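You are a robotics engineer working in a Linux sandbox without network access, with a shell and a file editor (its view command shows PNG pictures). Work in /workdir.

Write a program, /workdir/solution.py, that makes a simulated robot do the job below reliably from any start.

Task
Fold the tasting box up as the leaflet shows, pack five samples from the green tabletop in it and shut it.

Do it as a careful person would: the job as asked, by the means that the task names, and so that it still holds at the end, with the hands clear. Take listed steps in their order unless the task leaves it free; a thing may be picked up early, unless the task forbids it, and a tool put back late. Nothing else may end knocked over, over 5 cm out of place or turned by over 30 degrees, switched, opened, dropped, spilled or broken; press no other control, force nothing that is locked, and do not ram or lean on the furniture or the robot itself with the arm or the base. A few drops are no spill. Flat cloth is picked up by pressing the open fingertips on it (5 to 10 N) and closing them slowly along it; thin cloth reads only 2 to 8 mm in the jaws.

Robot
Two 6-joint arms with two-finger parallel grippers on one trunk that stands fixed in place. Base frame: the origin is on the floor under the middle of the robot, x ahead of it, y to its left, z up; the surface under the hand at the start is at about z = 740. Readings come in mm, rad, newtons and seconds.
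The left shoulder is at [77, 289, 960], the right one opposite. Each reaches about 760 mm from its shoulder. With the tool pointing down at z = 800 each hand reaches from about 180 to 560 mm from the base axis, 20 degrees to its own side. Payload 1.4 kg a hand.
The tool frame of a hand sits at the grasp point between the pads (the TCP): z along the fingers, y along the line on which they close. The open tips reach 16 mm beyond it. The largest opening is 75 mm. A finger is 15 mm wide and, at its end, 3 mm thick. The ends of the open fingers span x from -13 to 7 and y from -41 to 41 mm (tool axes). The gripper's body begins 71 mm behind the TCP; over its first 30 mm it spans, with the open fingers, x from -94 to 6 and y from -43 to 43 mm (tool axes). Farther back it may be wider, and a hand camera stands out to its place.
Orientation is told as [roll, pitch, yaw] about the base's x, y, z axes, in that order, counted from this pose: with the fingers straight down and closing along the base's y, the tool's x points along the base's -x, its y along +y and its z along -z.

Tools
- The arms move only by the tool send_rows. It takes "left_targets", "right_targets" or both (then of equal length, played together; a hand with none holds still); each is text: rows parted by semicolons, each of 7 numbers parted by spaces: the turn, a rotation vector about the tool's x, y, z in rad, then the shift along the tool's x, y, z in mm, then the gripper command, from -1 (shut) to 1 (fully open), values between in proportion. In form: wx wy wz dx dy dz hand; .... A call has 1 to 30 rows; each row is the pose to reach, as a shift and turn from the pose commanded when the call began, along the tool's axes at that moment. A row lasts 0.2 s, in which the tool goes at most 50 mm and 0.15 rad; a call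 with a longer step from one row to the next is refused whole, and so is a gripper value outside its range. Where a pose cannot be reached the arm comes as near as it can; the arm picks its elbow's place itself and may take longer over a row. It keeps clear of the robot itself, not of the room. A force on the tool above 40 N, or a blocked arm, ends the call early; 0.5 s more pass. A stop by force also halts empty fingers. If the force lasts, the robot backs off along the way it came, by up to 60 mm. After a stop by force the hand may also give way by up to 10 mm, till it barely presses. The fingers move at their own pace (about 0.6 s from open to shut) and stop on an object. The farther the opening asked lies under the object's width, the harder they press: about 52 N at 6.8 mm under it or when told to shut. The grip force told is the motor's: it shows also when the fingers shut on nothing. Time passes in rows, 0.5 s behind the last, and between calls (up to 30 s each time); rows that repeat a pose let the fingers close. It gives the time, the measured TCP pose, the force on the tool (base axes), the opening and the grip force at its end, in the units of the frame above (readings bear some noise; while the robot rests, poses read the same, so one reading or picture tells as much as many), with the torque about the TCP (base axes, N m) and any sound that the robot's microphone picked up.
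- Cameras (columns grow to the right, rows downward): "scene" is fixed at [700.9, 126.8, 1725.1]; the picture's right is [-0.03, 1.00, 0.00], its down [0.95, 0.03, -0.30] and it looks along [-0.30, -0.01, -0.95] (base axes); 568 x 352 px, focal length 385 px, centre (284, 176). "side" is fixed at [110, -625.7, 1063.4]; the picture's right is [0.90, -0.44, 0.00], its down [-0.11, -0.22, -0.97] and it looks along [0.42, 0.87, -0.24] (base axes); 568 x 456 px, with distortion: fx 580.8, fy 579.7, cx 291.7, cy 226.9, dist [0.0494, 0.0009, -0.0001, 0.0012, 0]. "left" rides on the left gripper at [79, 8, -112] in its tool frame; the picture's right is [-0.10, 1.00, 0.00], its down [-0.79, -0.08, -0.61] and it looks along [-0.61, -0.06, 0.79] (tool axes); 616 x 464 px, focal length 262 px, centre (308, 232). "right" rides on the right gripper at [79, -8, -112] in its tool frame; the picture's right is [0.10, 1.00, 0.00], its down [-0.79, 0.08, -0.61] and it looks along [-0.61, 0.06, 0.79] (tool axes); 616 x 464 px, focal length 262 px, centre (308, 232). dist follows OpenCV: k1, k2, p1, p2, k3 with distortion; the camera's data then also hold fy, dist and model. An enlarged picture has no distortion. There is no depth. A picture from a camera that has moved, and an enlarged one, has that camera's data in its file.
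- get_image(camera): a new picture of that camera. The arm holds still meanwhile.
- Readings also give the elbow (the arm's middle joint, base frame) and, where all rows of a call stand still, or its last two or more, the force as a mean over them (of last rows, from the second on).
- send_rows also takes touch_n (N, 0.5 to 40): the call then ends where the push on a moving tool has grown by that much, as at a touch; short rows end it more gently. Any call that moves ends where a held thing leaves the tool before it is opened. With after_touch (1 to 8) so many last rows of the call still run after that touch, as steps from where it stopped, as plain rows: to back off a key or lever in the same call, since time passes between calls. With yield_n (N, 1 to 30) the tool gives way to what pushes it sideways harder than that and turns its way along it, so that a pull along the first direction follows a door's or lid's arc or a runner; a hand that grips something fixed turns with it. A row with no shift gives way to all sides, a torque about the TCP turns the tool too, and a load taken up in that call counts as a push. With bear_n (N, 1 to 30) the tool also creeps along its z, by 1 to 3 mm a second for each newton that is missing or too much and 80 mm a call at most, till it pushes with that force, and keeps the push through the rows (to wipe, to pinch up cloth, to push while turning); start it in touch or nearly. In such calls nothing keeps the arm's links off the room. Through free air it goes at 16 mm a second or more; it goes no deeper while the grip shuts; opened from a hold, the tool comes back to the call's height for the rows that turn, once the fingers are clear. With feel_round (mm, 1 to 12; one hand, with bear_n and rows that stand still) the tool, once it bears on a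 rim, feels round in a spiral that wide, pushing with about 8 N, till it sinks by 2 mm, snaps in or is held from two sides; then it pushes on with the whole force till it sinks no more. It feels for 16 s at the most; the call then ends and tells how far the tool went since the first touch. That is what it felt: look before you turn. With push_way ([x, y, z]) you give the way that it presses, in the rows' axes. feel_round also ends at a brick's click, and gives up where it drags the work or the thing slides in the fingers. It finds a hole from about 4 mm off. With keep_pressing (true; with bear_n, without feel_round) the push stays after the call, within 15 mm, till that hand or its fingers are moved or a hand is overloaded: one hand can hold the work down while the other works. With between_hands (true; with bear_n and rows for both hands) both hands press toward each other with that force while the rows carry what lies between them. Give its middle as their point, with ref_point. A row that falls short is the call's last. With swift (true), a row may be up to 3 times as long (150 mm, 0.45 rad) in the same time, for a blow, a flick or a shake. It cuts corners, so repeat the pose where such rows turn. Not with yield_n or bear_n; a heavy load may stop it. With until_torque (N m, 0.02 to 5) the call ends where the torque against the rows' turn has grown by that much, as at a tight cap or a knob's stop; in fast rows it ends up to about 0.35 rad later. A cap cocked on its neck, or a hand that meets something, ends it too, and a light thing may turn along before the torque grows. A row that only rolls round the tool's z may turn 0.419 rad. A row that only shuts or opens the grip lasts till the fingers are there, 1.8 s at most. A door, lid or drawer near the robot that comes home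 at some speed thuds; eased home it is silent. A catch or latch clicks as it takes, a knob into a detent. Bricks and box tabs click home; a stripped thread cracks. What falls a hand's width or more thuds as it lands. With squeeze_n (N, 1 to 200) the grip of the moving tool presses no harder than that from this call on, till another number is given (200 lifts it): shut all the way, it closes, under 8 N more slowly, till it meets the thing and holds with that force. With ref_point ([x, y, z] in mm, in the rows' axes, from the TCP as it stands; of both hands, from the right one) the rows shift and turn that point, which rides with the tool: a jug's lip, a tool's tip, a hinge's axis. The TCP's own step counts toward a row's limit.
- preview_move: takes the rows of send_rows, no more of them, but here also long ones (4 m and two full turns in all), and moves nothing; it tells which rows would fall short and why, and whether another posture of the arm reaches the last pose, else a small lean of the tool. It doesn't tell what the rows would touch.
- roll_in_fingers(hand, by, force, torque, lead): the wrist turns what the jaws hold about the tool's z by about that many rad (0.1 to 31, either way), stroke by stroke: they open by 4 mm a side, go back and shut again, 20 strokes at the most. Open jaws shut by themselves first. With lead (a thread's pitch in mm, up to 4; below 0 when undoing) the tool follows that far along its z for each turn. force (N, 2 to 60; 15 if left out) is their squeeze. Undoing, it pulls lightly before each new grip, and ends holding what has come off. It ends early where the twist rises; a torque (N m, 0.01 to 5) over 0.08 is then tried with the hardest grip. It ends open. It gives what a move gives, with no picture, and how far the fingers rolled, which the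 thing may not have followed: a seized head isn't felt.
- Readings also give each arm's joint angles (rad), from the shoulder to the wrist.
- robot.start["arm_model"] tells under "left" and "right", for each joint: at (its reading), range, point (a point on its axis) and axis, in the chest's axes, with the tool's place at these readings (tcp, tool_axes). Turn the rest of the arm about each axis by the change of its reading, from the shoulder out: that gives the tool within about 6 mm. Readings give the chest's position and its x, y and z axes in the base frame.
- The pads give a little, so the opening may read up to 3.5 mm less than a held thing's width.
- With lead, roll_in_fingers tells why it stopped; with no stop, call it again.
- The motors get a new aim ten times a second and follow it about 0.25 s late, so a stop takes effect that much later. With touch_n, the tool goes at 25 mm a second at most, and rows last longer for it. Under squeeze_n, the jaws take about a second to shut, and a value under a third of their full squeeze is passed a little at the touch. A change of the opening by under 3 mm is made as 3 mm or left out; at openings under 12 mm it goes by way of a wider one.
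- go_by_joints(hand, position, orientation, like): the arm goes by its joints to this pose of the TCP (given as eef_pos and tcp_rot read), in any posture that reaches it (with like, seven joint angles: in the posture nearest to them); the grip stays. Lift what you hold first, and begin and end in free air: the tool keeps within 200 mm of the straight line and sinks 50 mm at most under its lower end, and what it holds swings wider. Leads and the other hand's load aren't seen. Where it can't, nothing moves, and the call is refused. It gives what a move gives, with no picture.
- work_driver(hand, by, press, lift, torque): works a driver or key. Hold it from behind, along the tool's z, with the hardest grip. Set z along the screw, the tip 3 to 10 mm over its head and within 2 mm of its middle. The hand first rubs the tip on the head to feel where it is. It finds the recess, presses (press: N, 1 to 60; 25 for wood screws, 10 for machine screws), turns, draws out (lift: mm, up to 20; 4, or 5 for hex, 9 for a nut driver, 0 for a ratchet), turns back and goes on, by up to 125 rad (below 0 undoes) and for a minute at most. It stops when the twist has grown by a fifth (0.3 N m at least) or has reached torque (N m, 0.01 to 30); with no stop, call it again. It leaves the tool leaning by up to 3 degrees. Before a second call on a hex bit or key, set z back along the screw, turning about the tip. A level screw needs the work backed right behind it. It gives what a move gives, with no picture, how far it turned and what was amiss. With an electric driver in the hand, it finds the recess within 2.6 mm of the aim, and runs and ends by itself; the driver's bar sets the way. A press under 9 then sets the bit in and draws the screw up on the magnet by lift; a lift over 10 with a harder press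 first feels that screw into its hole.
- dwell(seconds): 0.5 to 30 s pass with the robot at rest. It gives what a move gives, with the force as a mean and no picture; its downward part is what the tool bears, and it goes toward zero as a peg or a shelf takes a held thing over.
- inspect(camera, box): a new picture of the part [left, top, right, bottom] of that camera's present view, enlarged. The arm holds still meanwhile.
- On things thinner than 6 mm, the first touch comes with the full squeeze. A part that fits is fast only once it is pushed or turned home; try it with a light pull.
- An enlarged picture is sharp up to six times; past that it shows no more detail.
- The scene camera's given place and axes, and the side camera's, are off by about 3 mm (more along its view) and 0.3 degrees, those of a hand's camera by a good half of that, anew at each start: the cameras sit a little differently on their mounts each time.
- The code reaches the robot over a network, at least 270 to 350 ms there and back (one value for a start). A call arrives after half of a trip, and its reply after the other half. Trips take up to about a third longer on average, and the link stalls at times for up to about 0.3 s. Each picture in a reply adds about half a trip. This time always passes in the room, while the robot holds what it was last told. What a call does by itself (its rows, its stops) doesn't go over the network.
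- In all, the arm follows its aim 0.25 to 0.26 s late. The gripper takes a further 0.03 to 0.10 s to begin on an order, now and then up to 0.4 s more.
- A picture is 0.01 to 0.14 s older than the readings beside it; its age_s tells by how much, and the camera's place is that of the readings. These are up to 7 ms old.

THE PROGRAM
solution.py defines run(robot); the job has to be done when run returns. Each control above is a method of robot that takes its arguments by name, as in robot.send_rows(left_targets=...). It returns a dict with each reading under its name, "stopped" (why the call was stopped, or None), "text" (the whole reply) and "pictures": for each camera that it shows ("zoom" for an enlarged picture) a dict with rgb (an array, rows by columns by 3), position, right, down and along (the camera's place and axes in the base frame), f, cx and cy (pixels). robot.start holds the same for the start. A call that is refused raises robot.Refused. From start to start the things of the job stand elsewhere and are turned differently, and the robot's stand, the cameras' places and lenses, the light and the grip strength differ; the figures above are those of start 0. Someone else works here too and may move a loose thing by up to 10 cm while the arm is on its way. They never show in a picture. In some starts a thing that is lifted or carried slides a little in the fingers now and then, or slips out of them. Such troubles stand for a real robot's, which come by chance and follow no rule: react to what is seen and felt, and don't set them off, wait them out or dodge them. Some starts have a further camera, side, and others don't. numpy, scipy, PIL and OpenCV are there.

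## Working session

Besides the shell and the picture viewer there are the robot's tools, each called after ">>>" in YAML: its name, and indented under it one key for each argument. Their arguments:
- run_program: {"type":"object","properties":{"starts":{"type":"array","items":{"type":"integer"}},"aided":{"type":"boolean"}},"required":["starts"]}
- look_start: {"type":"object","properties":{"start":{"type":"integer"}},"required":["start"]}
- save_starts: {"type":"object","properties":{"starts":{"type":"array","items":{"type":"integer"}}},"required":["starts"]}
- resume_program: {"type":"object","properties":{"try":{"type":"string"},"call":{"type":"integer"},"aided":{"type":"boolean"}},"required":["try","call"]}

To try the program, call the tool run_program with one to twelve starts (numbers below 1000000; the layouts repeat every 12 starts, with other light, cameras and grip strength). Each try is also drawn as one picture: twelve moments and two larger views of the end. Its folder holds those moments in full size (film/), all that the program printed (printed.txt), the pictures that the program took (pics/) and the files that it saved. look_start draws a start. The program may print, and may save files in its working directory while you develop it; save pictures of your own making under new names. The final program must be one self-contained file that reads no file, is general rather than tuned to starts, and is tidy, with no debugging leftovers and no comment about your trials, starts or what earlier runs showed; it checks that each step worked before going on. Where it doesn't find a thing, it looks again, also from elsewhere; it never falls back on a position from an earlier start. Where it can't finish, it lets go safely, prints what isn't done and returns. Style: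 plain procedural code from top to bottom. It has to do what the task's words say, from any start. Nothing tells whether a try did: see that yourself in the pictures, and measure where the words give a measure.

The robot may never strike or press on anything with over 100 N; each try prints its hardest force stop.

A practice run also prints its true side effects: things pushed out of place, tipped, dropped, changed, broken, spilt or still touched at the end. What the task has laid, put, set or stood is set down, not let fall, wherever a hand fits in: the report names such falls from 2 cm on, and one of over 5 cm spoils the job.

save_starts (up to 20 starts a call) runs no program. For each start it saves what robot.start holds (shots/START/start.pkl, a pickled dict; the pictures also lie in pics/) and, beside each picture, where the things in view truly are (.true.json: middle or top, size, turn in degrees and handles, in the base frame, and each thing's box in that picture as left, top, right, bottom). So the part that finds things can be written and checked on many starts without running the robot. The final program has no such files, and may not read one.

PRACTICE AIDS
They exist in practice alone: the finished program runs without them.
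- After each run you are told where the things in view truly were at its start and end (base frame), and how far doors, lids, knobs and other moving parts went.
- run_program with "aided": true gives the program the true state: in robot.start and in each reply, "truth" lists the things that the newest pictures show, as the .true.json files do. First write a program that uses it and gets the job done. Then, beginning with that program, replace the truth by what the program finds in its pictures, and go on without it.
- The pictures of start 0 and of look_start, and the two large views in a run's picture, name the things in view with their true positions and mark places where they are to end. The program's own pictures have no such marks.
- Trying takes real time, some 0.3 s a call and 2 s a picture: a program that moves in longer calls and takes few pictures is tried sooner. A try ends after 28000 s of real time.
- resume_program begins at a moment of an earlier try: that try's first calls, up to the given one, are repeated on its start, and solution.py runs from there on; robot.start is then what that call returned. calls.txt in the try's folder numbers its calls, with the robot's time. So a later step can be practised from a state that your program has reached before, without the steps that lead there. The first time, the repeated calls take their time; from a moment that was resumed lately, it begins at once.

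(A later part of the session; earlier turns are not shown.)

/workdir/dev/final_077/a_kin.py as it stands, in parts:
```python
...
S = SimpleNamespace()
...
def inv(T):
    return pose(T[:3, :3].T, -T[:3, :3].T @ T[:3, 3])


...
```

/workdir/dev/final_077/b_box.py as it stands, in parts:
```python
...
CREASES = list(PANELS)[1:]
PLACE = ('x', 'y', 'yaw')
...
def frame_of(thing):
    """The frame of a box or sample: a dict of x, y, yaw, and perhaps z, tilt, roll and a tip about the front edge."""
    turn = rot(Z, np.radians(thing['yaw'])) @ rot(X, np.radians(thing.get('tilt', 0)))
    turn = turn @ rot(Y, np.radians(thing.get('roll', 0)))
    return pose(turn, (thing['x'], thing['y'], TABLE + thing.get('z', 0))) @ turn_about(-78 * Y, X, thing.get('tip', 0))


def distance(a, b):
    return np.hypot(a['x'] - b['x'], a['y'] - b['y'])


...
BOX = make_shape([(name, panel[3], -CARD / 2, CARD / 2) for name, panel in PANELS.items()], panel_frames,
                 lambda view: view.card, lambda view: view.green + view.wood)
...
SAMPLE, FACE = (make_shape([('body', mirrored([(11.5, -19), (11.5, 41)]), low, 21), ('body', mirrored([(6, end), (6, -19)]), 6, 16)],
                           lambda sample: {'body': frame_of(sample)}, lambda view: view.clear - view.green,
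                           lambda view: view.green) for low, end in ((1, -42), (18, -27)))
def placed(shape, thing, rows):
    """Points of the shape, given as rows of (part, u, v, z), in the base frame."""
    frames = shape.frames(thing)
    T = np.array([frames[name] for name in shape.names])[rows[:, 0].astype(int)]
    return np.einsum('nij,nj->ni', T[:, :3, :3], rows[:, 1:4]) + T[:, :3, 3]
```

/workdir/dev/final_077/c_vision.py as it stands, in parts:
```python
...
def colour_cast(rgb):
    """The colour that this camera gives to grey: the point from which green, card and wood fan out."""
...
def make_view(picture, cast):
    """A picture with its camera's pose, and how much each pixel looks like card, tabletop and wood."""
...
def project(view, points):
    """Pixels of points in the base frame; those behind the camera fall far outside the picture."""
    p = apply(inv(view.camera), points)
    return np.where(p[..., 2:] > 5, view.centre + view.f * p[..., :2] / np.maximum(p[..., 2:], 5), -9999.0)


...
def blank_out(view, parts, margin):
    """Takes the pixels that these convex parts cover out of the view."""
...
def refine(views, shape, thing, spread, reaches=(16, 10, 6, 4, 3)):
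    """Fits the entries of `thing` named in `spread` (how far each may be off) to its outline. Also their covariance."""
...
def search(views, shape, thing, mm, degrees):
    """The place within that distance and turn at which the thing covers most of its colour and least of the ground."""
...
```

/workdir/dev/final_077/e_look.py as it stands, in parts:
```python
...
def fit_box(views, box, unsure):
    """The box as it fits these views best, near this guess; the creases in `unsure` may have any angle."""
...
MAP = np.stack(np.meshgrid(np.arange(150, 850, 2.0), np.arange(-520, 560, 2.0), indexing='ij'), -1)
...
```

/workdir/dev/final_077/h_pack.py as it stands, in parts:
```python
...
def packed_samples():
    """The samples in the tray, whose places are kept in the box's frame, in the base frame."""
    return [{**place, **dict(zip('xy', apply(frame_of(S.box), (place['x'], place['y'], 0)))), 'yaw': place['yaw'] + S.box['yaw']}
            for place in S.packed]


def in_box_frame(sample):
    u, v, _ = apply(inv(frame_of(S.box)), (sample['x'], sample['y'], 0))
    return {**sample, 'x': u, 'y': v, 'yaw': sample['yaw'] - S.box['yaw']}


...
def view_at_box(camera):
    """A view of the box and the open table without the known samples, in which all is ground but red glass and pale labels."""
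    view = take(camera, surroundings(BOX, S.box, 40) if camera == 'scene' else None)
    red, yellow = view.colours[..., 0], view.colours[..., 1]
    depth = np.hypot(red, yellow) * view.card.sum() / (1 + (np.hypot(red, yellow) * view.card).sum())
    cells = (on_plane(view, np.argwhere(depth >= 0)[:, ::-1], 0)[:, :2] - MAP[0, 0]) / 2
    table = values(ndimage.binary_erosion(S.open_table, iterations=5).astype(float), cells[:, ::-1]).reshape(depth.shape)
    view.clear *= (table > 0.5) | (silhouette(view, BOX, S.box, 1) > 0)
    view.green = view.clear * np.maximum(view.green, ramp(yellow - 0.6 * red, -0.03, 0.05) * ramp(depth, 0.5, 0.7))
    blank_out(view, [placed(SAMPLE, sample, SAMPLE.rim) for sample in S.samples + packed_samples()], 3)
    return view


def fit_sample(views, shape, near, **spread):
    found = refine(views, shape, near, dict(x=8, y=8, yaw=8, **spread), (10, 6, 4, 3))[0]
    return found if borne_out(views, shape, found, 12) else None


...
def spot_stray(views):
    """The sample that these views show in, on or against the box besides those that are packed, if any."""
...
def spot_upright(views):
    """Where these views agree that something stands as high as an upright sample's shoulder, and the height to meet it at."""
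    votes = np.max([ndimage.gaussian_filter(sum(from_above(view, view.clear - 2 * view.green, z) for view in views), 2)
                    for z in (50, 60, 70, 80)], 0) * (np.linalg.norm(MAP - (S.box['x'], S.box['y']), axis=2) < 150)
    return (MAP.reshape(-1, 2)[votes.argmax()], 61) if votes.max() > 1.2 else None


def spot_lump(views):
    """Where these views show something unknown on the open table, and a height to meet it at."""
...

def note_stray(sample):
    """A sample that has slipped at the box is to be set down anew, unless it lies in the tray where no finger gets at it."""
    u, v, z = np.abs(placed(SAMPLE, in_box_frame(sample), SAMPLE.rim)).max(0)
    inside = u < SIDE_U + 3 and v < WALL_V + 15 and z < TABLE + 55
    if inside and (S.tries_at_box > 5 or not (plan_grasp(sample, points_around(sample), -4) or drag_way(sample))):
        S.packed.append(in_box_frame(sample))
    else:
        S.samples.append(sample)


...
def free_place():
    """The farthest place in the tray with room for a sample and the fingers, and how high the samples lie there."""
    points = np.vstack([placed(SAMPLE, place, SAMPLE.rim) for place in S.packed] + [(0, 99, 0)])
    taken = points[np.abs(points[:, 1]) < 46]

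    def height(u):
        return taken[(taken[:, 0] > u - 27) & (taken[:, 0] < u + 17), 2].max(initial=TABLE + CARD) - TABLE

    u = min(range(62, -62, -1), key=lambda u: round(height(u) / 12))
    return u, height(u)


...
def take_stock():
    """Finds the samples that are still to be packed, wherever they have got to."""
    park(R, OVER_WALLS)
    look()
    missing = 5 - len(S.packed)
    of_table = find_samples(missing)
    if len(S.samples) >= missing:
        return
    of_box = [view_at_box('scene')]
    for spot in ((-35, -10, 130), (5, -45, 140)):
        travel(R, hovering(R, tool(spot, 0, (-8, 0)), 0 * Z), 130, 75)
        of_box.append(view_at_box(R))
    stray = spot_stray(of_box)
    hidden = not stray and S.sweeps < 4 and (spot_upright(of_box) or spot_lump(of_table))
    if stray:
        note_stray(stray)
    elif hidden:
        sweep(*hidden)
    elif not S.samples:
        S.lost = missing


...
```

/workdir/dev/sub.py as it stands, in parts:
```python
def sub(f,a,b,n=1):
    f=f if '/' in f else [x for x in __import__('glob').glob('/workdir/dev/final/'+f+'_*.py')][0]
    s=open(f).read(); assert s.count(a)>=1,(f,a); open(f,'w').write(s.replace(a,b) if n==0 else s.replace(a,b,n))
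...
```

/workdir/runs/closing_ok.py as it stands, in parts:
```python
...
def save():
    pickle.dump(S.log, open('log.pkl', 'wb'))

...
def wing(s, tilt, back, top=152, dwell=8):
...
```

View /tmp/m.png

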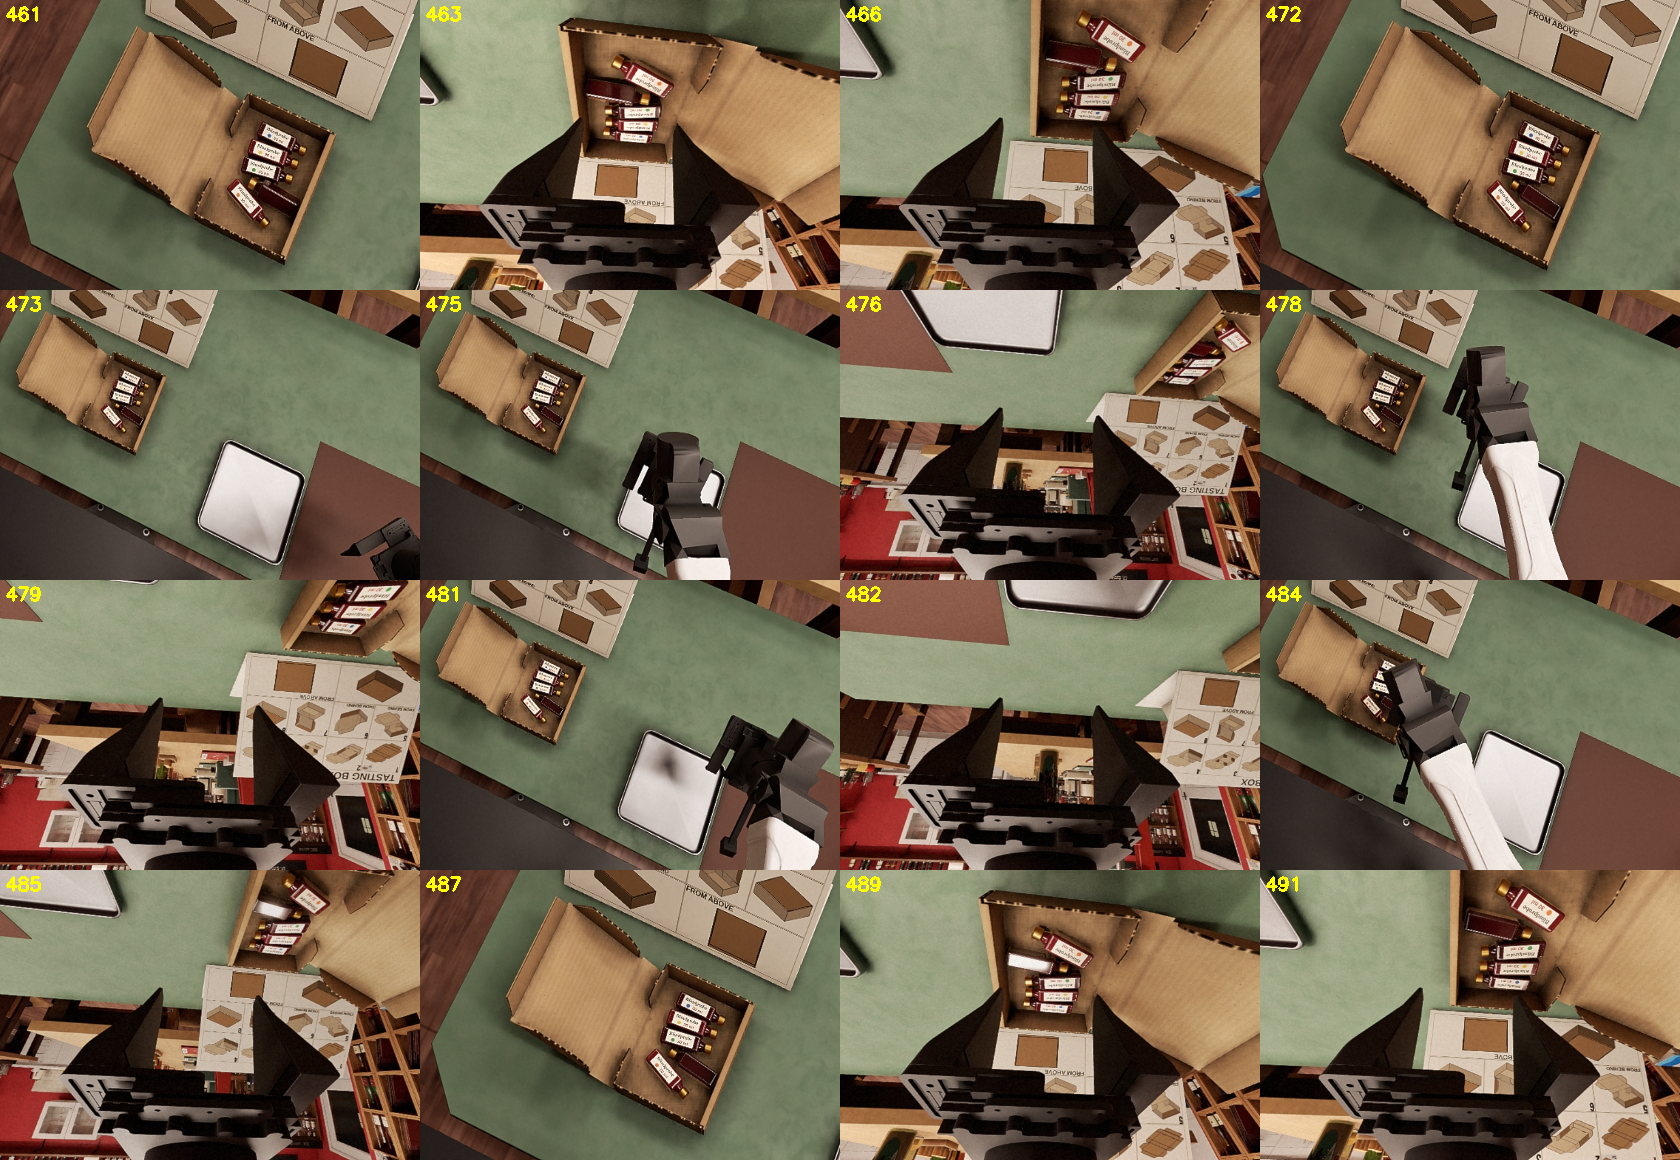

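```bash
cd /workdir; cat dev/t_fl.py; echo ------; cat dev/t_ms.py | head -60; echo -----; cat dev/final/c_vision.py
```

```text
exec(open('/workdir/dev/fin.py').read())
v,b,sm=start_view(0)
for place in ((420,80,0),(425,105,0),(430,54,-3),(415,81,0)):
  for back,lid in ((41,-4),(42,10)):
    out=[]
    for tip in (0,4,7):
        box={**b,**dict(zip(PLACE,place)),'back':back,'lid':lid,'tip':tip}
        P=[pinch_on('flap',box,flap=a) for a in (-10,25,49,75,102)]
        out.append(' '.join('%5.2f'%joints_for(L,T)[1] for T in [P[0]@STAND_OFF]+P+[P[2]@STAND_OFF]))
    print(place,back,lid,' | '.join(out))
------
exec(open('/workdir/dev/fin.py').read())
S.locked={'front': 90, 'top': 83, 'inner': 97, **{name: 90 for s in END for name in (side(s), ear(s, -1))}}
for s,n in ((224,329),(225,347),(227,301),(235,306),(232,294),(226,302),(229,331),(230,350),(231,339),(234,343)):
    g=runlog('074_start%d'%s)['log']; i=[k for k,e in enumerate(g) if e['n']==n][0]; e=g[i]
    views=[view_of(e),view_of(g[i+1])]; box=e['view']['box']; out=[]
    for tip,doubt in ((0,('flap',)),(0,('flap','tip')),(3,('flap','tip')),(6,('flap','tip'))):
        S.doubt=doubt; b=fit_box(views,{**box,'tip':tip},())
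        out.append('%3.0f/%3.0f/%3.0f t%4.1f %3d-%2d %3d-%2d'%(b['back'],b['lid'],b['flap'],b['tip'],*agreement(views[:1],BOX,b),*agreement(views[1:],BOX,b)))
    print(s,' | '.join(out))
-----
# ---------------------------------------------------------------- pictures

def ramp(x, low, high):
    return np.clip((x - low) / (high - low), 0, 1)


def log_colours(rgb):
    rgb = cv2.GaussianBlur(rgb.astype(np.float32), (0, 0), 0.8) + 4
    return np.log(rgb[..., :2] / rgb[..., 1:]), rgb


def colour_cast(rgb):
    """The colour that this camera gives to grey: the point from which green, card and wood fan out."""
    colours, rgb = log_colours(rgb)
    counts = np.histogram2d(*colours[rgb.max(2) > 50].T, bins=200, range=[(-1, 1)] * 2)[0]
    a, b = np.meshgrid(*[np.linspace(-0.6, 0.6, 121)] * 2, indexing='ij')
    hue, depth = np.degrees(np.arctan2(b, a)), np.hypot(a, b)
    fan = np.exp(-((a - 0.03) ** 2 + (b - 0.03) ** 2) / 0.003) - 0.5 * ((hue > 145) | (hue < 5)) * ramp(depth, 0.03, 0.1)
    for way, low, high in ((122, 0.12, 0.35), (59, 0.22, 0.55), (30, 0.25, 0.6)):
        fan += np.exp(-(depth * np.radians(hue - way) / 0.04) ** 2) * (depth > low) * (depth < high)
    score = cv2.filter2D(np.sqrt(counts), -1, fan, borderType=cv2.BORDER_CONSTANT)[60:140, 60:140]
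    return (np.array(np.unravel_index(score.argmax(), score.shape)) - 39.5) / 100


def camera_pose(picture):
    turn = Rotation.from_matrix(np.c_[picture['right'], picture['down'], picture['along']]).as_matrix()
    return pose(turn, picture['position'])


def make_view(picture, cast):
    """A picture with its camera's pose, and how much each pixel looks like card, tabletop and wood."""
    rgb, f, centre = picture['rgb'], picture['f'], np.array([picture['cx'], picture['cy']]) - 0.5
    if picture.get('dist') is not None:
        lens, plain = (np.array([[f, 0, centre[0]], [0, fy, centre[1]], [0, 0, 1]]) for fy in (picture['fy'], f))
        rgb = cv2.undistort(rgb, lens, np.array(picture['dist'], float), None, plain)
    colours, rgb = log_colours(rgb)
    colours -= cast.astype(np.float32)
    red, yellow, brightness = colours[..., 0], colours[..., 1], rgb.max(2)
    red += ramp(rgb[..., 0], 246, 256) * np.maximum(0.45 * yellow - red, 0)  # overexposed card lacks red
    hue, depth = np.degrees(np.arctan2(yellow, red)), np.hypot(red, yellow)
    paper = 0.15 - 0.07 * ramp(brightness, 190, 250)  # cream paper has the card's hue, but paler

    def like(a, b, c, d, pale, full):
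        return ramp(hue, a, b) * ramp(hue, d, c) * ramp(depth, pale, full) * ramp(brightness, 22, 45)

    green = like(86, 98, 150, 170, 0.045, 0.09)
    around = (cv2.blur(green * depth, (51, 51)) + 1e-4) / (cv2.blur(green, (51, 51)) + 1e-3)
    return SimpleNamespace(camera=camera_pose(picture), f=f, centre=centre, colours=colours, brightness=brightness,
                           clear=np.ones_like(depth), card=like(40, 48, 82, 94, paper, 1.5 * paper) * ramp(rgb.min(2), 244, 229),
                           green=green * ramp(depth / around, 0.4, 0.65), wood=like(8, 16, 36, 44, 0.1, 0.2))


def project(view, points):
    """Pixels of points in the base frame; those behind the camera fall far outside the picture."""
    p = apply(inv(view.camera), points)
    return np.where(p[..., 2:] > 5, view.centre + view.f * p[..., :2] / np.maximum(p[..., 2:], 5), -9999.0)


def on_plane(view, pixels, z):
    """The points at this height over the table that these pixels show."""
    rays = np.c_[(pixels - view.centre) / view.f, np.ones(len(pixels))] @ view.camera[:3, :3].T
    return view.camera[:3, 3] + rays * (TABLE + z - view.camera[2, 3]) / np.minimum(rays[:, 2:], -1e-3)


def blank_out(view, parts, margin):
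    """Takes the pixels that these convex parts cover out of the view."""
    mask = np.zeros(view.card.shape, np.uint8)
    for part in parts:
        pixels = project(view, part)
        if pixels.min() > -9000:
            cv2.fillConvexPoly(mask, cv2.convexHull(np.clip(pixels, -9000, 9000).astype(np.int32)), 1)
    clear = ndimage.distance_transform_edt(mask == 0) > margin if mask.any() else 1
    for image in (view.card, view.green, view.wood, view.clear):
        image *= clear


def values(image, pixels):
    return ndimage.map_coordinates(image, [pixels[..., 1], pixels[..., 0]], order=1)


def silhouette(view, shape, thing, scale=2):
    mask = np.zeros([int(scale * n) for n in view.card.shape], np.uint8)
    frames = shape.frames(thing)
    for part, outline in shape.layers:
        p = apply(inv(view.camera) @ frames[shape.names[part]], outline)
        if p[:, 2].min() < 10:
            cut = []
            for a, b in zip(p, np.roll(p, -1, 0)):
                cut += [a] * bool(a[2] >= 10)
                if (a[2] >= 10) != (b[2] >= 10):
                    cut.append(a + (b - a) * (10 - a[2]) / (b[2] - a[2]))
            p = np.array(cut)
        if len(p):
            pixels = (view.centre + view.f * p[:, :2] / p[:, 2:] + 0.5) * scale - 0.5
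            cv2.fillPoly(mask, [np.round(pixels * 8).astype(np.int32)], 1, shift=3)
    return mask


def outline_points(view, shape, thing):
    """The shape's rim points that lie on its outline in this view, their pixels and their outward directions."""
    rim = shape.rim
    pixels = project(view, placed(shape, thing, rim))
    along = project(view, placed(shape, thing, rim[:, :4] + np.c_[0 * rim[:, 0], rim[:, 4:]])) - pixels
    length = np.linalg.norm(along, axis=1)
    normals = along[:, ::-1] * (1, -1) / np.maximum(length, 1e-6)[:, None]
    probes = pixels[:, None] + np.array([-4, -1.5, 1.5, 3, 5, -3, -5])[:, None] * normals[:, None]
    covered = values(silhouette(view, shape, thing), (probes + 0.5) * 2 - 0.5) > 0
    plus = covered[:, :2].all(1) & ~covered[:, 2:5].any(1)
    minus = covered[:, 2:4].all(1) & ~covered[:, [1, 5, 6]].any(1)
    in_picture = ((pixels > 6) & (pixels < np.array(view.card.shape[::-1]) - 7)).all(1)
    keep = (plus | minus) & in_picture & (length > 0.1)
    return rim[keep], pixels[keep], (normals * np.where(plus, 1, -1)[:, None])[keep]


def find_edges(view, shape, thing, reach):
    """For points of the outline: where the thing meets the ground, within `reach` pixels across the outline."""
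    rim, pixels, normals = outline_points(view, shape, thing)
    offsets = np.arange(-reach - 4, reach + 4.1, 0.5)
    lines = pixels[:, None] + offsets[:, None] * normals[:, None]
    within = ndimage.uniform_filter1d(values(shape.is_thing(view), lines), 5, axis=1)[:, 2:-14]
    beyond = ndimage.uniform_filter1d(values(shape.is_ground(view), lines), 5, axis=1)[:, 14:-2]
    score = within * beyond * (1 - 0.3 * np.abs(offsets[8:-8]) / reach)
    score = ndimage.gaussian_filter1d(score, 2, axis=1)
    best, rows = score.argmax(1), np.arange(len(rim))[:, None]
    window = lines[rows, best[:, None] + np.arange(17)]
    colours = np.stack([values(view.colours[..., k], window) for k in (0, 1)], -1)
    inner, outer = colours[:, :3].mean(1, keepdims=True), colours[:, -3:].mean(1, keepdims=True)
    share = np.clip(((colours - outer) * (inner - outer)).sum(2) / (((inner - outer) ** 2).sum(2) + 1e-6), 0, 1)
    edge = offsets[best + 8] + (share.sum(1) - 8.5) / 2
    found = score.max(1, initial=0) > 0.35
    return rim[found], normals[found], (pixels + edge[:, None] * normals)[found]


def refine(views, shape, thing, spread, reaches=(16, 10, 6, 4, 3)):
    """Fits the entries of `thing` named in `spread` (how far each may be off) to its outline. Also their covariance."""
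    names, thing = list(spread), dict(thing)
    prior, weights = np.array([thing.get(name, 0.0) for name in names]), 1 / np.array(list(spread.values())) ** 2
    x = prior.copy()
    for reach in reaches:
        edges = [find_edges(view, shape, thing, reach) for view in views]

        def misses(x):
            guess = {**thing, **dict(zip(names, x))}
            return np.concatenate([((project(view, placed(shape, guess, rim)) - goals) * normals).sum(1)
                                   for view, (rim, normals, goals) in zip(views, edges)])

        miss = misses(x)
        J = np.array([(misses(x + 0.01 * step) - miss) / 0.01 for step in np.eye(len(x))]).T
        change = np.zeros(len(x))
        for scale in np.geomspace(reach, max(0.7, reach / 5), 6):
            w = 0.25 / (1 + ((miss + J @ change) / scale) ** 2) ** 2
            information = J.T @ (w[:, None] * J) + np.diag(weights)
            change = -np.linalg.solve(information, J.T @ (w * miss) + weights * (x - prior))
        x = x + change
        thing.update(zip(names, x.tolist()))
    return thing, np.linalg.inv(information)


def agreement(views, shape, thing):
    """How many points of the outline the pictures bear out, and how many they contradict."""
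    good = bad = 0
    for view in views:
        rim, pixels, normals = outline_points(view, shape, thing)
        own, ground = shape.is_thing(view), shape.is_ground(view)
        across = normals * np.clip(3.5 * view.f / apply(inv(view.camera), placed(shape, thing, rim))[:, 2:], 3.5, 8)
        within, beyond = pixels - across, pixels + across
        good += ((values(own, within) > 0.5) & (values(ground, beyond) > 0.5)).sum()
        hollow = values(ground, within) > 0.5
        if shape is BOX:  # its thin dark gaps look like wood
            hollow = np.maximum(hollow & (values(ground, within - across) > 0.5), 0.4 * (values(view.card, beyond) > 0.5))
        bad += hollow.sum()
    return int(good), int(bad)


def search(views, shape, thing, mm, degrees):
    """The place within that distance and turn at which the thing covers most of its colour and least of the ground."""
    evidence = [ndimage.uniform_filter(1.4 * shape.is_thing(view) - shape.is_ground(view) - 0.4 * view.clear, 5)
                for view in views]
    thing = dict(thing)
    while True:
        count = int(np.clip(mm / 12, 4, 20))
        grid = np.stack(np.meshgrid(*[np.linspace(-mm, mm, 2 * count + 1)] * 2, [0]), -1).reshape(-1, 3)
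        best = []
        for yaw in thing['yaw'] + np.linspace(-degrees, degrees, 2 * int(np.clip(degrees / 6, 3, 30)) + 1):
            points = placed(shape, {**thing, 'yaw': yaw}, shape.inside)[None] + grid[:, None]
            score = sum(values(e, project(view, points)).sum(1) for view, e in zip(views, evidence))
            score -= np.linalg.norm(grid, axis=1) / 50 + abs(yaw - thing['yaw']) / 20
            best.append((score.max(), yaw, *grid[score.argmax()]))
        _, thing['yaw'], dx, dy, _ = max(best)
        thing['x'] += dx
        thing['y'] += dy
        if mm < 25:
            return thing
        mm, degrees = 20, 6


def scan(views, box, name):
    """The angle of this crease (for the front wall, of its three creases) at which the box fits the pictures best."""
    def card(view):
        if name not in ('back', 'lid'):
            return view.card
        typical = np.average(view.brightness, weights=view.card + 1e-6)  # the robot's dark foot has the card's hue
        return 1.15 * view.card * ramp(view.brightness / typical, 0.3, 0.45) - 0.15 * view.clear

    evidence = [cv2.resize(card(view) - view.green - view.wood, None, fx=0.5, fy=0.5, interpolation=cv2.INTER_AREA)
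                for view in views]

    def score(angles):
        masks = [silhouette(view, BOX, {**box, **angles}, 0.5) for view in views]
        covered = sum((e[:len(m), :m.shape[1]] * m).sum() for e, m in zip(evidence, masks))
        return covered - abs(angles[name] - box.get(name, 0)) / 2

    shapes = [shape for shape in FRONT_SHAPES if (shape['inner'] > 30) == (box['inner'] > 30)]
    return max(shapes if name == 'front' else [{name: angle} for angle in range(0, 101, 5)], key=score)
```

```bash
cd /workdir; cat dev/z_dev.py | head -80; cat runs/077_start1019/pics/463_right.json | head -c 900; ls runs/077_start1019
```

```text
# ================================================================ DEV ONLY
import pickle, copy, time, glob, os, traceback
np.set_printoptions(precision=1, suppress=True, linewidth=200)
LOG, SNAP, VERB = [], [], []
def say(*a):
    VERB.append('%4.0f ' % S.reply['t'] + ' '.join(map(str, a)))
def fmt(b):
    return ' '.join('%s=%.0f' % (''.join(w[0] for w in k.split()) if ' ' in k else k, v) for k, v in b.items() if abs(v) > 0.5 or k in PLACE)
def state():
    return copy.deepcopy({k: v for k, v in vars(S).items() if k not in ('robot', 'reply', 'overview')})
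class Spy:
    def __init__(s, robot): s.r, s.n, s.start, s.Refused = robot, 0, robot.start, robot.Refused
    def __getattr__(s, name):
        def call(**k):
            r = getattr(s.r, name)(**k); s.n += 1
            LOG.append(dict(n=s.n, call=name, r={a: b for a, b in r.items() if a not in ('pictures', 'text')},
                            arm={h: (a.command.copy(), a.aim.copy(), a.slip.copy(), a.push.copy()) for h, a in S.arm.items()}))
            if r.get('pictures'): S.__dict__['_pic'] = list(r['pictures'].values())[0]
            extra = {a: r[a] for a in r if a not in s.start and 'mean' not in a and 'allow' not in a and 'so far' not in a and a not in ('truth', 'taken') and 'times;' not in a}
            if extra or r.get('stopped'): say('#%d' % s.n, name, 'STOP %s' % r['stopped'] if r.get('stopped') else '', extra)
            return r
        return call
def wrap(name, after=None, before=None):
    if name not in globals(): return
    f = globals()[name]
    def g(*a, **k):
        if before: before(*a, **k)
        r = f(*a, **k)
        if after: after(r, *a, **k)
        return r
    globals()[name] = g
def _took(v, camera, *a, **k):
    p = S.__dict__.pop('_pic')
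    if not DRY: LOG[-1]['view'] = dict(cam=camera, png=cv2.imencode('.png', p['rgb'])[1], pic={a: b for a, b in p.items() if a != 'rgb'}, camera=v.camera, cast=S.lens[camera].cast,
                           clear=np.packbits(v.clear > 0), box=dict(getattr(S, 'box', {})))
    v.n = S.robot.n
wrap('take', _took)
def _fitted(r, hand, sightings):
    LOG[-1]['sightings'] = (hand, list(sightings), r)
wrap('fit_errors', _fitted)
def _calibrated(r, hand):
    e = [x for x in LOG if 'sightings' in x][-1]['sightings']
    say('cal', hand, r, len(e[1]), e[2][1]); say('   ', e[2][0])
wrap('calibrate', _calibrated)
def _looked(r, *hands, **k):
    LOG[-1]['box'] = dict(S.box)
    say('#%d' % S.robot.n, 'look', *[h[0] for h in hands], 'moved %.0f:' % r, fmt(S.box), truth())
wrap('look', _looked)
def truth():
    t = S.reply.get('truth') or []
    s = ' '.join('%s=%.0f' % (''.join(w[0] for w in x['name'][12:].replace('left', 'near').replace('right', 'far').split()), x['now']) for x in t if abs(x.get('now', 0)) > 1)
    if 'pack' in STEP: s = str([(*[int(c) for c in x['centre']], int(x['yaw'])) for x in t if x['name'] == 'sample'])
    return '| TRUE %s %s' % ([(x['centre'], x['yaw'], x.get('tilt')) for x in t if x['name'] == 'tasting box'], s) if t else ''
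def where(h):
    B = frame_of(S.box); a = apply(inv(B) @ here(h), TIP)
    return '%s%s e%s F%s w%.1f N%.0f' % (h[0], a.round().astype(int), (a - apply(inv(B) @ S.arm[h].aim, TIP)).round().astype(int), np.round(S.reply[h + '_wrist_force']).astype(int), opening(h), S.reply[h + '_grasp_force'])
def _play(*a, **k):
    global _hands
    _hands = [h for h in SIGN if S.arm[h].rows]
def _played(r, *a, **k):
    import sys
    f = sys._getframe(2)
    while f.f_code.co_name in ('g', 'dwell', 'take', 'look'): f = f.f_back
    if _hands and hasattr(S, 'set') and f.f_code.co_name not in ('calibrate', 'find_blank'): say('  #%d' % S.robot.n, f.f_code.co_name, *[where(h) for h in _hands], truth())
wrap('play', _played, _play)
wrap('look_at_sample', lambda r, a: say('#%d' % S.robot.n, 'sample', fmt(a), truth()))
wrap('find_samples', lambda r, *a: say('samples', [[round(a[k]) for k in PLACE] for a in S.samples]))
wrap('find_blank', lambda r: say('blank', fmt(r)))
wrap('best_place', lambda r, *a: say('place', fmt(r), 'room %.0f' % room_around(r)))
wrap('survey', lambda r, v: say('table edge', S.table[:, 0, 0].min(), 'left', S.table[:, 0, 1].max()))
wrap('box_has_moved', lambda r: r and say('BOX HAS MOVED'))
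wrap('spot_stray', lambda r, v: say('#%d' % S.robot.n, 'in tray', bool(r), [r and fmt(r)], truth()))
wrap('note_stray', lambda r, a: say('stray', 'to pick' if a in S.samples else 'ACCEPTED'))
wrap('drag_way', lambda r, a: say('drag way', r))
wrap('sweep', lambda r, *v: say('swept', v))
_glide = glide
def glide(hand, T=None, *a, **k):
    try: return _glide(hand, T, *a, **k)
    except Halted:
        import sys
{"position": [278.1, 74.4, 987.1], "right": [-0.1, 0.9944, 0.0358], "down": [0.6839, 0.0425, 0.7284], "along": [0.7227, 0.0974, -0.6843], "f": 261.9, "cx": 308.0, "cy": 232.0, "age_s": 0.033}calls.txt
film
film.png
pics
printed.txt
solution.py
```

```bash
cd /workdir; head -12 dev/final/a_kin.py; cat dev/fin.py | head -50; python3 - <<'E'
exec(open('dev/sub.py').read())
sub('h', '''    """A view of the box and the open table without the known samples, in which all is ground but red glass and pale labels."""''',
 '''    """A view of the box and the open table in which all is ground but red glass and pale labels."""''')
sub('h', '''    blank_out(view, [placed(SAMPLE, sample, SAMPLE.rim) for sample in S.samples + packed_samples()], 3)
    return view
''', '''    return view


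def without(views, samples):
    """Copies of the views with these samples taken out."""
    views = deepcopy(views)
    for view in views:
        blank_out(view, [placed(SAMPLE, sample, SAMPLE.rim) for sample in samples], 3)
    return views
''')
sub('h', '''def note_stray(sample):''', '''def refit_packed(views, stray):
    """Finds the packed samples anew, since one that falls into the tray may knock them aside."""
    for k in reversed(range(len(S.packed))):
        others = packed_samples()
        sample = others.pop(k)
        seen = without(views, others + [stray])
        found = fit_sample(seen, FACE, search(seen, FACE, sample, 32, 40))
        if found and (distance(found, sample) > 12 or abs(found['yaw'] - sample['yaw']) > 15):
            S.packed[k] = in_box_frame(found)


def note_stray(sample):''')
sub('h', '''    stray = spot_stray(of_box)
    hidden = not stray and S.sweeps < 4 and (spot_upright(of_box) or spot_lump(of_table))
    if stray:
        note_stray(stray)
''', '''    unknown = without(of_box, S.samples + packed_samples())
    stray = spot_stray(unknown)
    hidden = not stray and S.sweeps < 4 and (spot_upright(unknown) or spot_lump(of_table))
    if stray:
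        refit_packed(of_box, stray)
        note_stray(stray)
''')
sub('h', '''    """The farthest place in the tray with room for a sample and the fingers, and how high the samples lie there."""''',
'''    """The farthest place on the tray's floor with room for a sample and the fingers, or else one on the samples in
    the middle of their row, from where it can't slide into the way of a wing. Also the height of that place."""''')
sub('h', '''key=lambda u: round(height(u) / 12))''', '''key=lambda u: (round(height(u) / 12), abs(u - 36) * (height(u) > 12)))''')
E
```

```text
"""Folds the tasting box as its leaflet shows, packs five samples in it and shuts it.

Lengths are in mm. The box's frame has its origin under the middle of its floor, u along the front wall
(the 'near' end at -u, the 'far' end at +u), v from the front wall toward the lid, and z up.
"""
from types import SimpleNamespace

import cv2
import numpy as np
from scipy import ndimage
from scipy.optimize import least_squares
from scipy.spatial import cKDTree
# loads the final program's pieces into the caller's namespace, plus offline helpers
import glob,pickle,json,sys,time
for f in sorted(glob.glob('/workdir/dev/final/[a-z]_*.py')): exec(compile(open(f).read(),f,'exec'))
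exec(open('/workdir/dev/tools.py').read())
np.set_printoptions(precision=2,suppress=True,linewidth=200)
def shot(n):
    s=pickle.load(open(f'/workdir/shots/{n}/start.pkl','rb'))
    tr=[x for f in glob.glob(f'/workdir/shots/{n}/pics/*.true.json') for x in (lambda j:j if isinstance(j,list) else j.get('things',j))(json.load(open(f)))]
    b=[x for x in tr if x['name']=='tasting box'][0]
    return s,dict(x=b['centre'][0],y=b['centre'][1],yaw=b['yaw']),sorted({(*x['centre'][:2],x['yaw']) for x in tr if x['name']=='sample'})
def draw(rgb,view,shape,thing,k=1):
    I=cv2.resize(rgb,None,fx=k,fy=k,interpolation=cv2.INTER_CUBIC)
    for p in outline_points(view,shape,thing)[1]: cv2.circle(I,tuple(int(round(((c+.5)*k-.5)*8)) for c in p),6,(0,0,255),-1,cv2.LINE_AA,3)
    for p in find_edges(view,shape,thing,3)[2]: cv2.circle(I,tuple(int(round(((c+.5)*k-.5)*8)) for c in p),5,(255,0,0),-1,cv2.LINE_AA,3)
    return I
def classes(v): return (np.dstack([v.card,v.green+v.card*.8,v.wood]).clip(0,1)*255).astype(np.uint8)
def runlog(name): return pickle.load(open(glob.glob(f'/workdir/runs/{name}*/log.pkl')[0],'rb'))
def view_of(e):
    d=e['view']; rgb=cv2.imdecode(d['png'],1); v=make_view(dict(d['pic'],rgb=rgb),d['cast']); v.camera=d['camera']
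    c=np.unpackbits(d['clear'])[:v.card.size].reshape(v.card.shape)
    for im in (v.card,v.green,v.wood,v.clear): im*=c
    v.rgb=rgb; return v
def shown(v,shape=None,thing=None):
    I=v.rgb.copy(); I[cv2.morphologyEx(v.clear.astype(np.uint8),cv2.MORPH_GRADIENT,np.ones((2,2)))>0]=(255,0,255)
    return draw(I,v,shape,thing) if shape else I
def start_view(n,cam='scene'):
    s,b,sm=shot(n); begin(SimpleNamespace(start=s)); note_lenses(s['pictures'])
    v=make_view(s['pictures'][cam],S.lens[cam].cast); v.rgb=s['pictures'][cam]['rgb']
    blank_out(v,[p for h in SIGN for p in robot_parts(h,h==cam)],7)
    return v,dict(dict.fromkeys(CREASES,0.0),**b,tip=0),sm
```

```bash
cd /workdir; sed -i 's/^from types import SimpleNamespace$/from copy import deepcopy\nfrom types import SimpleNamespace/' dev/final/a_kin.py
cat > dev/t_refit.py <<'E'
exec(open('/workdir/dev/fin.py').read())
from PIL import Image
run,count,nums=sys.argv[1],int(sys.argv[2]),[int(x) for x in sys.argv[3:]]
def load(n):
    f=glob.glob(f'/workdir/runs/{run}/pics/{n:03d}_*.png')[0]; p=json.load(open(f[:-3]+'json')); p['rgb']=np.array(Image.open(f).convert('RGB')); return p,f
def first(cam):
    f=sorted(glob.glob(f'/workdir/runs/{run}/pics/*_{cam}.png'))[0]; return np.array(Image.open(f).convert('RGB'))
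casts={c:colour_cast(first(c)) for c in ('scene','right')}
ang={n:90 for n in CREASES}; ang.update(top=83,inner=97,back=42,lid=0,flap=45)
S.box=dict(ang,x=421,y=80,yaw=0,tip=0); S.doubt=(); S.locked={n:v for n,v in ang.items() if n not in('back','lid','flap') and 'wing' not in n and 'back ear' not in n}
views=[]
for n in nums:
    p,f=load(n); cam='right' if 'right' in f else 'scene'; v=make_view(p,casts[cam]); v.rgb=p['rgb']
    if cam=='scene':
        S.box=fit_box([v],search([v],BOX,S.box,40,10),('back','lid'))
    else:
        v.clear[290:]=0
        for im in (v.card,v.green,v.wood): im*=v.clear
        b=refine([v],BOX,search([v],BOX,S.box,30,8),dict(x=25,y=25,z=20,tilt=4,roll=4,yaw=5),(24,16,10,6,4,3))[0]
        v.camera=frame_of(S.box)@inv(frame_of(b))@v.camera
    views.append(v)
print({k:round(v) for k,v in S.box.items() if k in PLACE+('back','lid')})
S.open_table=np.zeros(MAP.shape[:2],bool); S.samples=[]; S.fixtures=np.zeros((1,2)); S.packed=[]
for k in range(count):
    u,h=free_place(); S.packed.append(dict(x=u,y=2,z=h,yaw=0))
print('nominal',[p['x'] for p in S.packed],'next',free_place())
it=iter(views); take=lambda *a: next(it); surroundings=lambda *a:None
vs=[view_at_box('scene') for v in views]
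t=time.time(); stray=spot_stray(without(vs,packed_samples())); print('stray',stray and {k:round(v) for k,v in in_box_frame(stray).items()},time.time()-t)
t=time.time(); refit_packed(vs,stray or dict(x=0,y=0,yaw=0)); print([{k:round(v) for k,v in p.items()} for p in S.packed],'next',free_place(),time.time()-t)
ims=[]
for v in vs:
    I=v.rgb.copy()
    for s,c in [(s,(0,255,0)) for s in packed_samples()]+([(stray,(0,255,255))] if stray else []):
        for q in project(v,placed(FACE,s,FACE.rim)): cv2.circle(I,(int(q[0]),int(q[1])),1,c,-1)
    ims.append(cv2.resize(I,(616,int(616*I.shape[0]/I.shape[1]))))
H=max(i.shape[0] for i in ims); Image.fromarray(np.hstack([np.pad(i,((0,H-len(i)),(0,0),(0,0))) for i in ims])).save(f'/tmp/r_{run[-4:]}_{nums[0]}.png')
E
(python3 dev/t_refit.py 077_start1019 4 461 463 466 & python3 dev/t_refit.py 077_start1019 4 487 489 491; wait) 2>&1 | tail -20
for r in 077_start1013 076_start1004; do ls runs/$r/pics | grep png | tail -62 | tr '\n' ' '; echo; done
```

```text
{'back': 37, 'lid': 1, 'x': 421, 'y': 86, 'yaw': 0}
nominal [62, 33, 4, -25] next (-54, np.float64(3.0))
stray {'x': -33, 'y': -19, 'z': 28, 'yaw': 194, 'tilt': -34} 0.6448569297790527
[{'x': 62, 'y': 2, 'z': 3, 'yaw': 0}, {'x': 33, 'y': 2, 'z': 3, 'yaw': 0}, {'x': 4, 'y': 2, 'z': 3, 'yaw': 0}, {'x': -44, 'y': 7, 'z': 3, 'yaw': -23}] next (36, np.float64(24.0)) 0.22855472564697266
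{'back': 37, 'lid': 1, 'x': 421, 'y': 86, 'yaw': 0}
nominal [62, 33, 4, -25] next (-54, np.float64(3.0))
stray None 0.632150411605835
[{'x': 62, 'y': 2, 'z': 3, 'yaw': 0}, {'x': 33, 'y': 2, 'z': 3, 'yaw': 0}, {'x': -20, 'y': -39, 'z': 3, 'yaw': -4}, {'x': -43, 'y': 7, 'z': 3, 'yaw': -23}] next (36, np.float64(24.0)) 0.22072911262512207
266_left.png 267_zoom.png 269_left.png 270_zoom.png 276_right.png 277_zoom.png 279_right.png 280_zoom.png 290_left.png 291_right.png 292_zoom.png 294_zoom.png 297_right.png 298_zoom.png 303_zoom.png 306_left.png 307_zoom.png 316_zoom.png 319_zoom.png 321_left.png 322_zoom.png 330_zoom.png 333_zoom.png 336_left.png 337_zoom.png 345_zoom.png 347_zoom.png 349_left.png 350_zoom.png 352_left.png 353_zoom.png 360_zoom.png 362_zoom.png 363_zoom.png 366_zoom.png 367_right.png 371_zoom.png 379_zoom.png 380_right.png 385_zoom.png 392_zoom.png 393_right.png 400_zoom.png 408_zoom.png 409_right.png 418_zoom.png 421_zoom.png 422_zoom.png 424_zoom.png 425_right.png 432_zoom.png 440_right.png 450_zoom.png 451_zoom.png 453_zoom.png 454_right.png 461_zoom.png 470_left.png 471_right.png 472_zoom.png 489_zoom.png 494_zoom.png 
307_zoom.png 309_right.png 310_zoom.png 319_left.png 320_right.png 321_zoom.png 323_zoom.png 326_right.png 327_zoom.png 336_zoom.png 338_left.png 339_zoom.png 348_zoom.png 350_zoom.png 352_left.png 353_zoom.png 360_zoom.png 363_zoom.png 366_left.png 367_zoom.png 374_zoom.png 377_zoom.png 379_left.png 380_zoom.png 387_zoom.png 390_zoom.png 391_zoom.png 393_zoom.png 394_right.png 400_zoom.png 407_zoom.png 408_right.png 412_zoom.png 420_zoom.png 421_right.png 427_zoom.png 430_zoom.png 431_zoom.png 433_zoom.png 434_right.png 439_zoom.png 446_zoom.png 447_right.png 450_zoom.png 452_zoom.png 453_zoom.png 455_zoom.png 456_right.png 460_zoom.png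 467_zoom.png 468_right.png 477_zoom.png 481_zoom.png 482_zoom.png 484_zoom.png 485_right.png 490_zoom.png 500_left.png 501_right.png 502_zoom.png 518_zoom.png 524_zoom.png 
```

```bash
cd /workdir; python3 -c "
from PIL import Image
a,b=Image.open('/tmp/r_1019_461.png'),Image.open('/tmp/r_1019_487.png'); M=Image.new('RGB',(a.width,a.height*2)); M.paste(a,(0,0)); M.paste(b,(0,a.height)); M.save('/tmp/m.png')"
```

```text
(no output)
```

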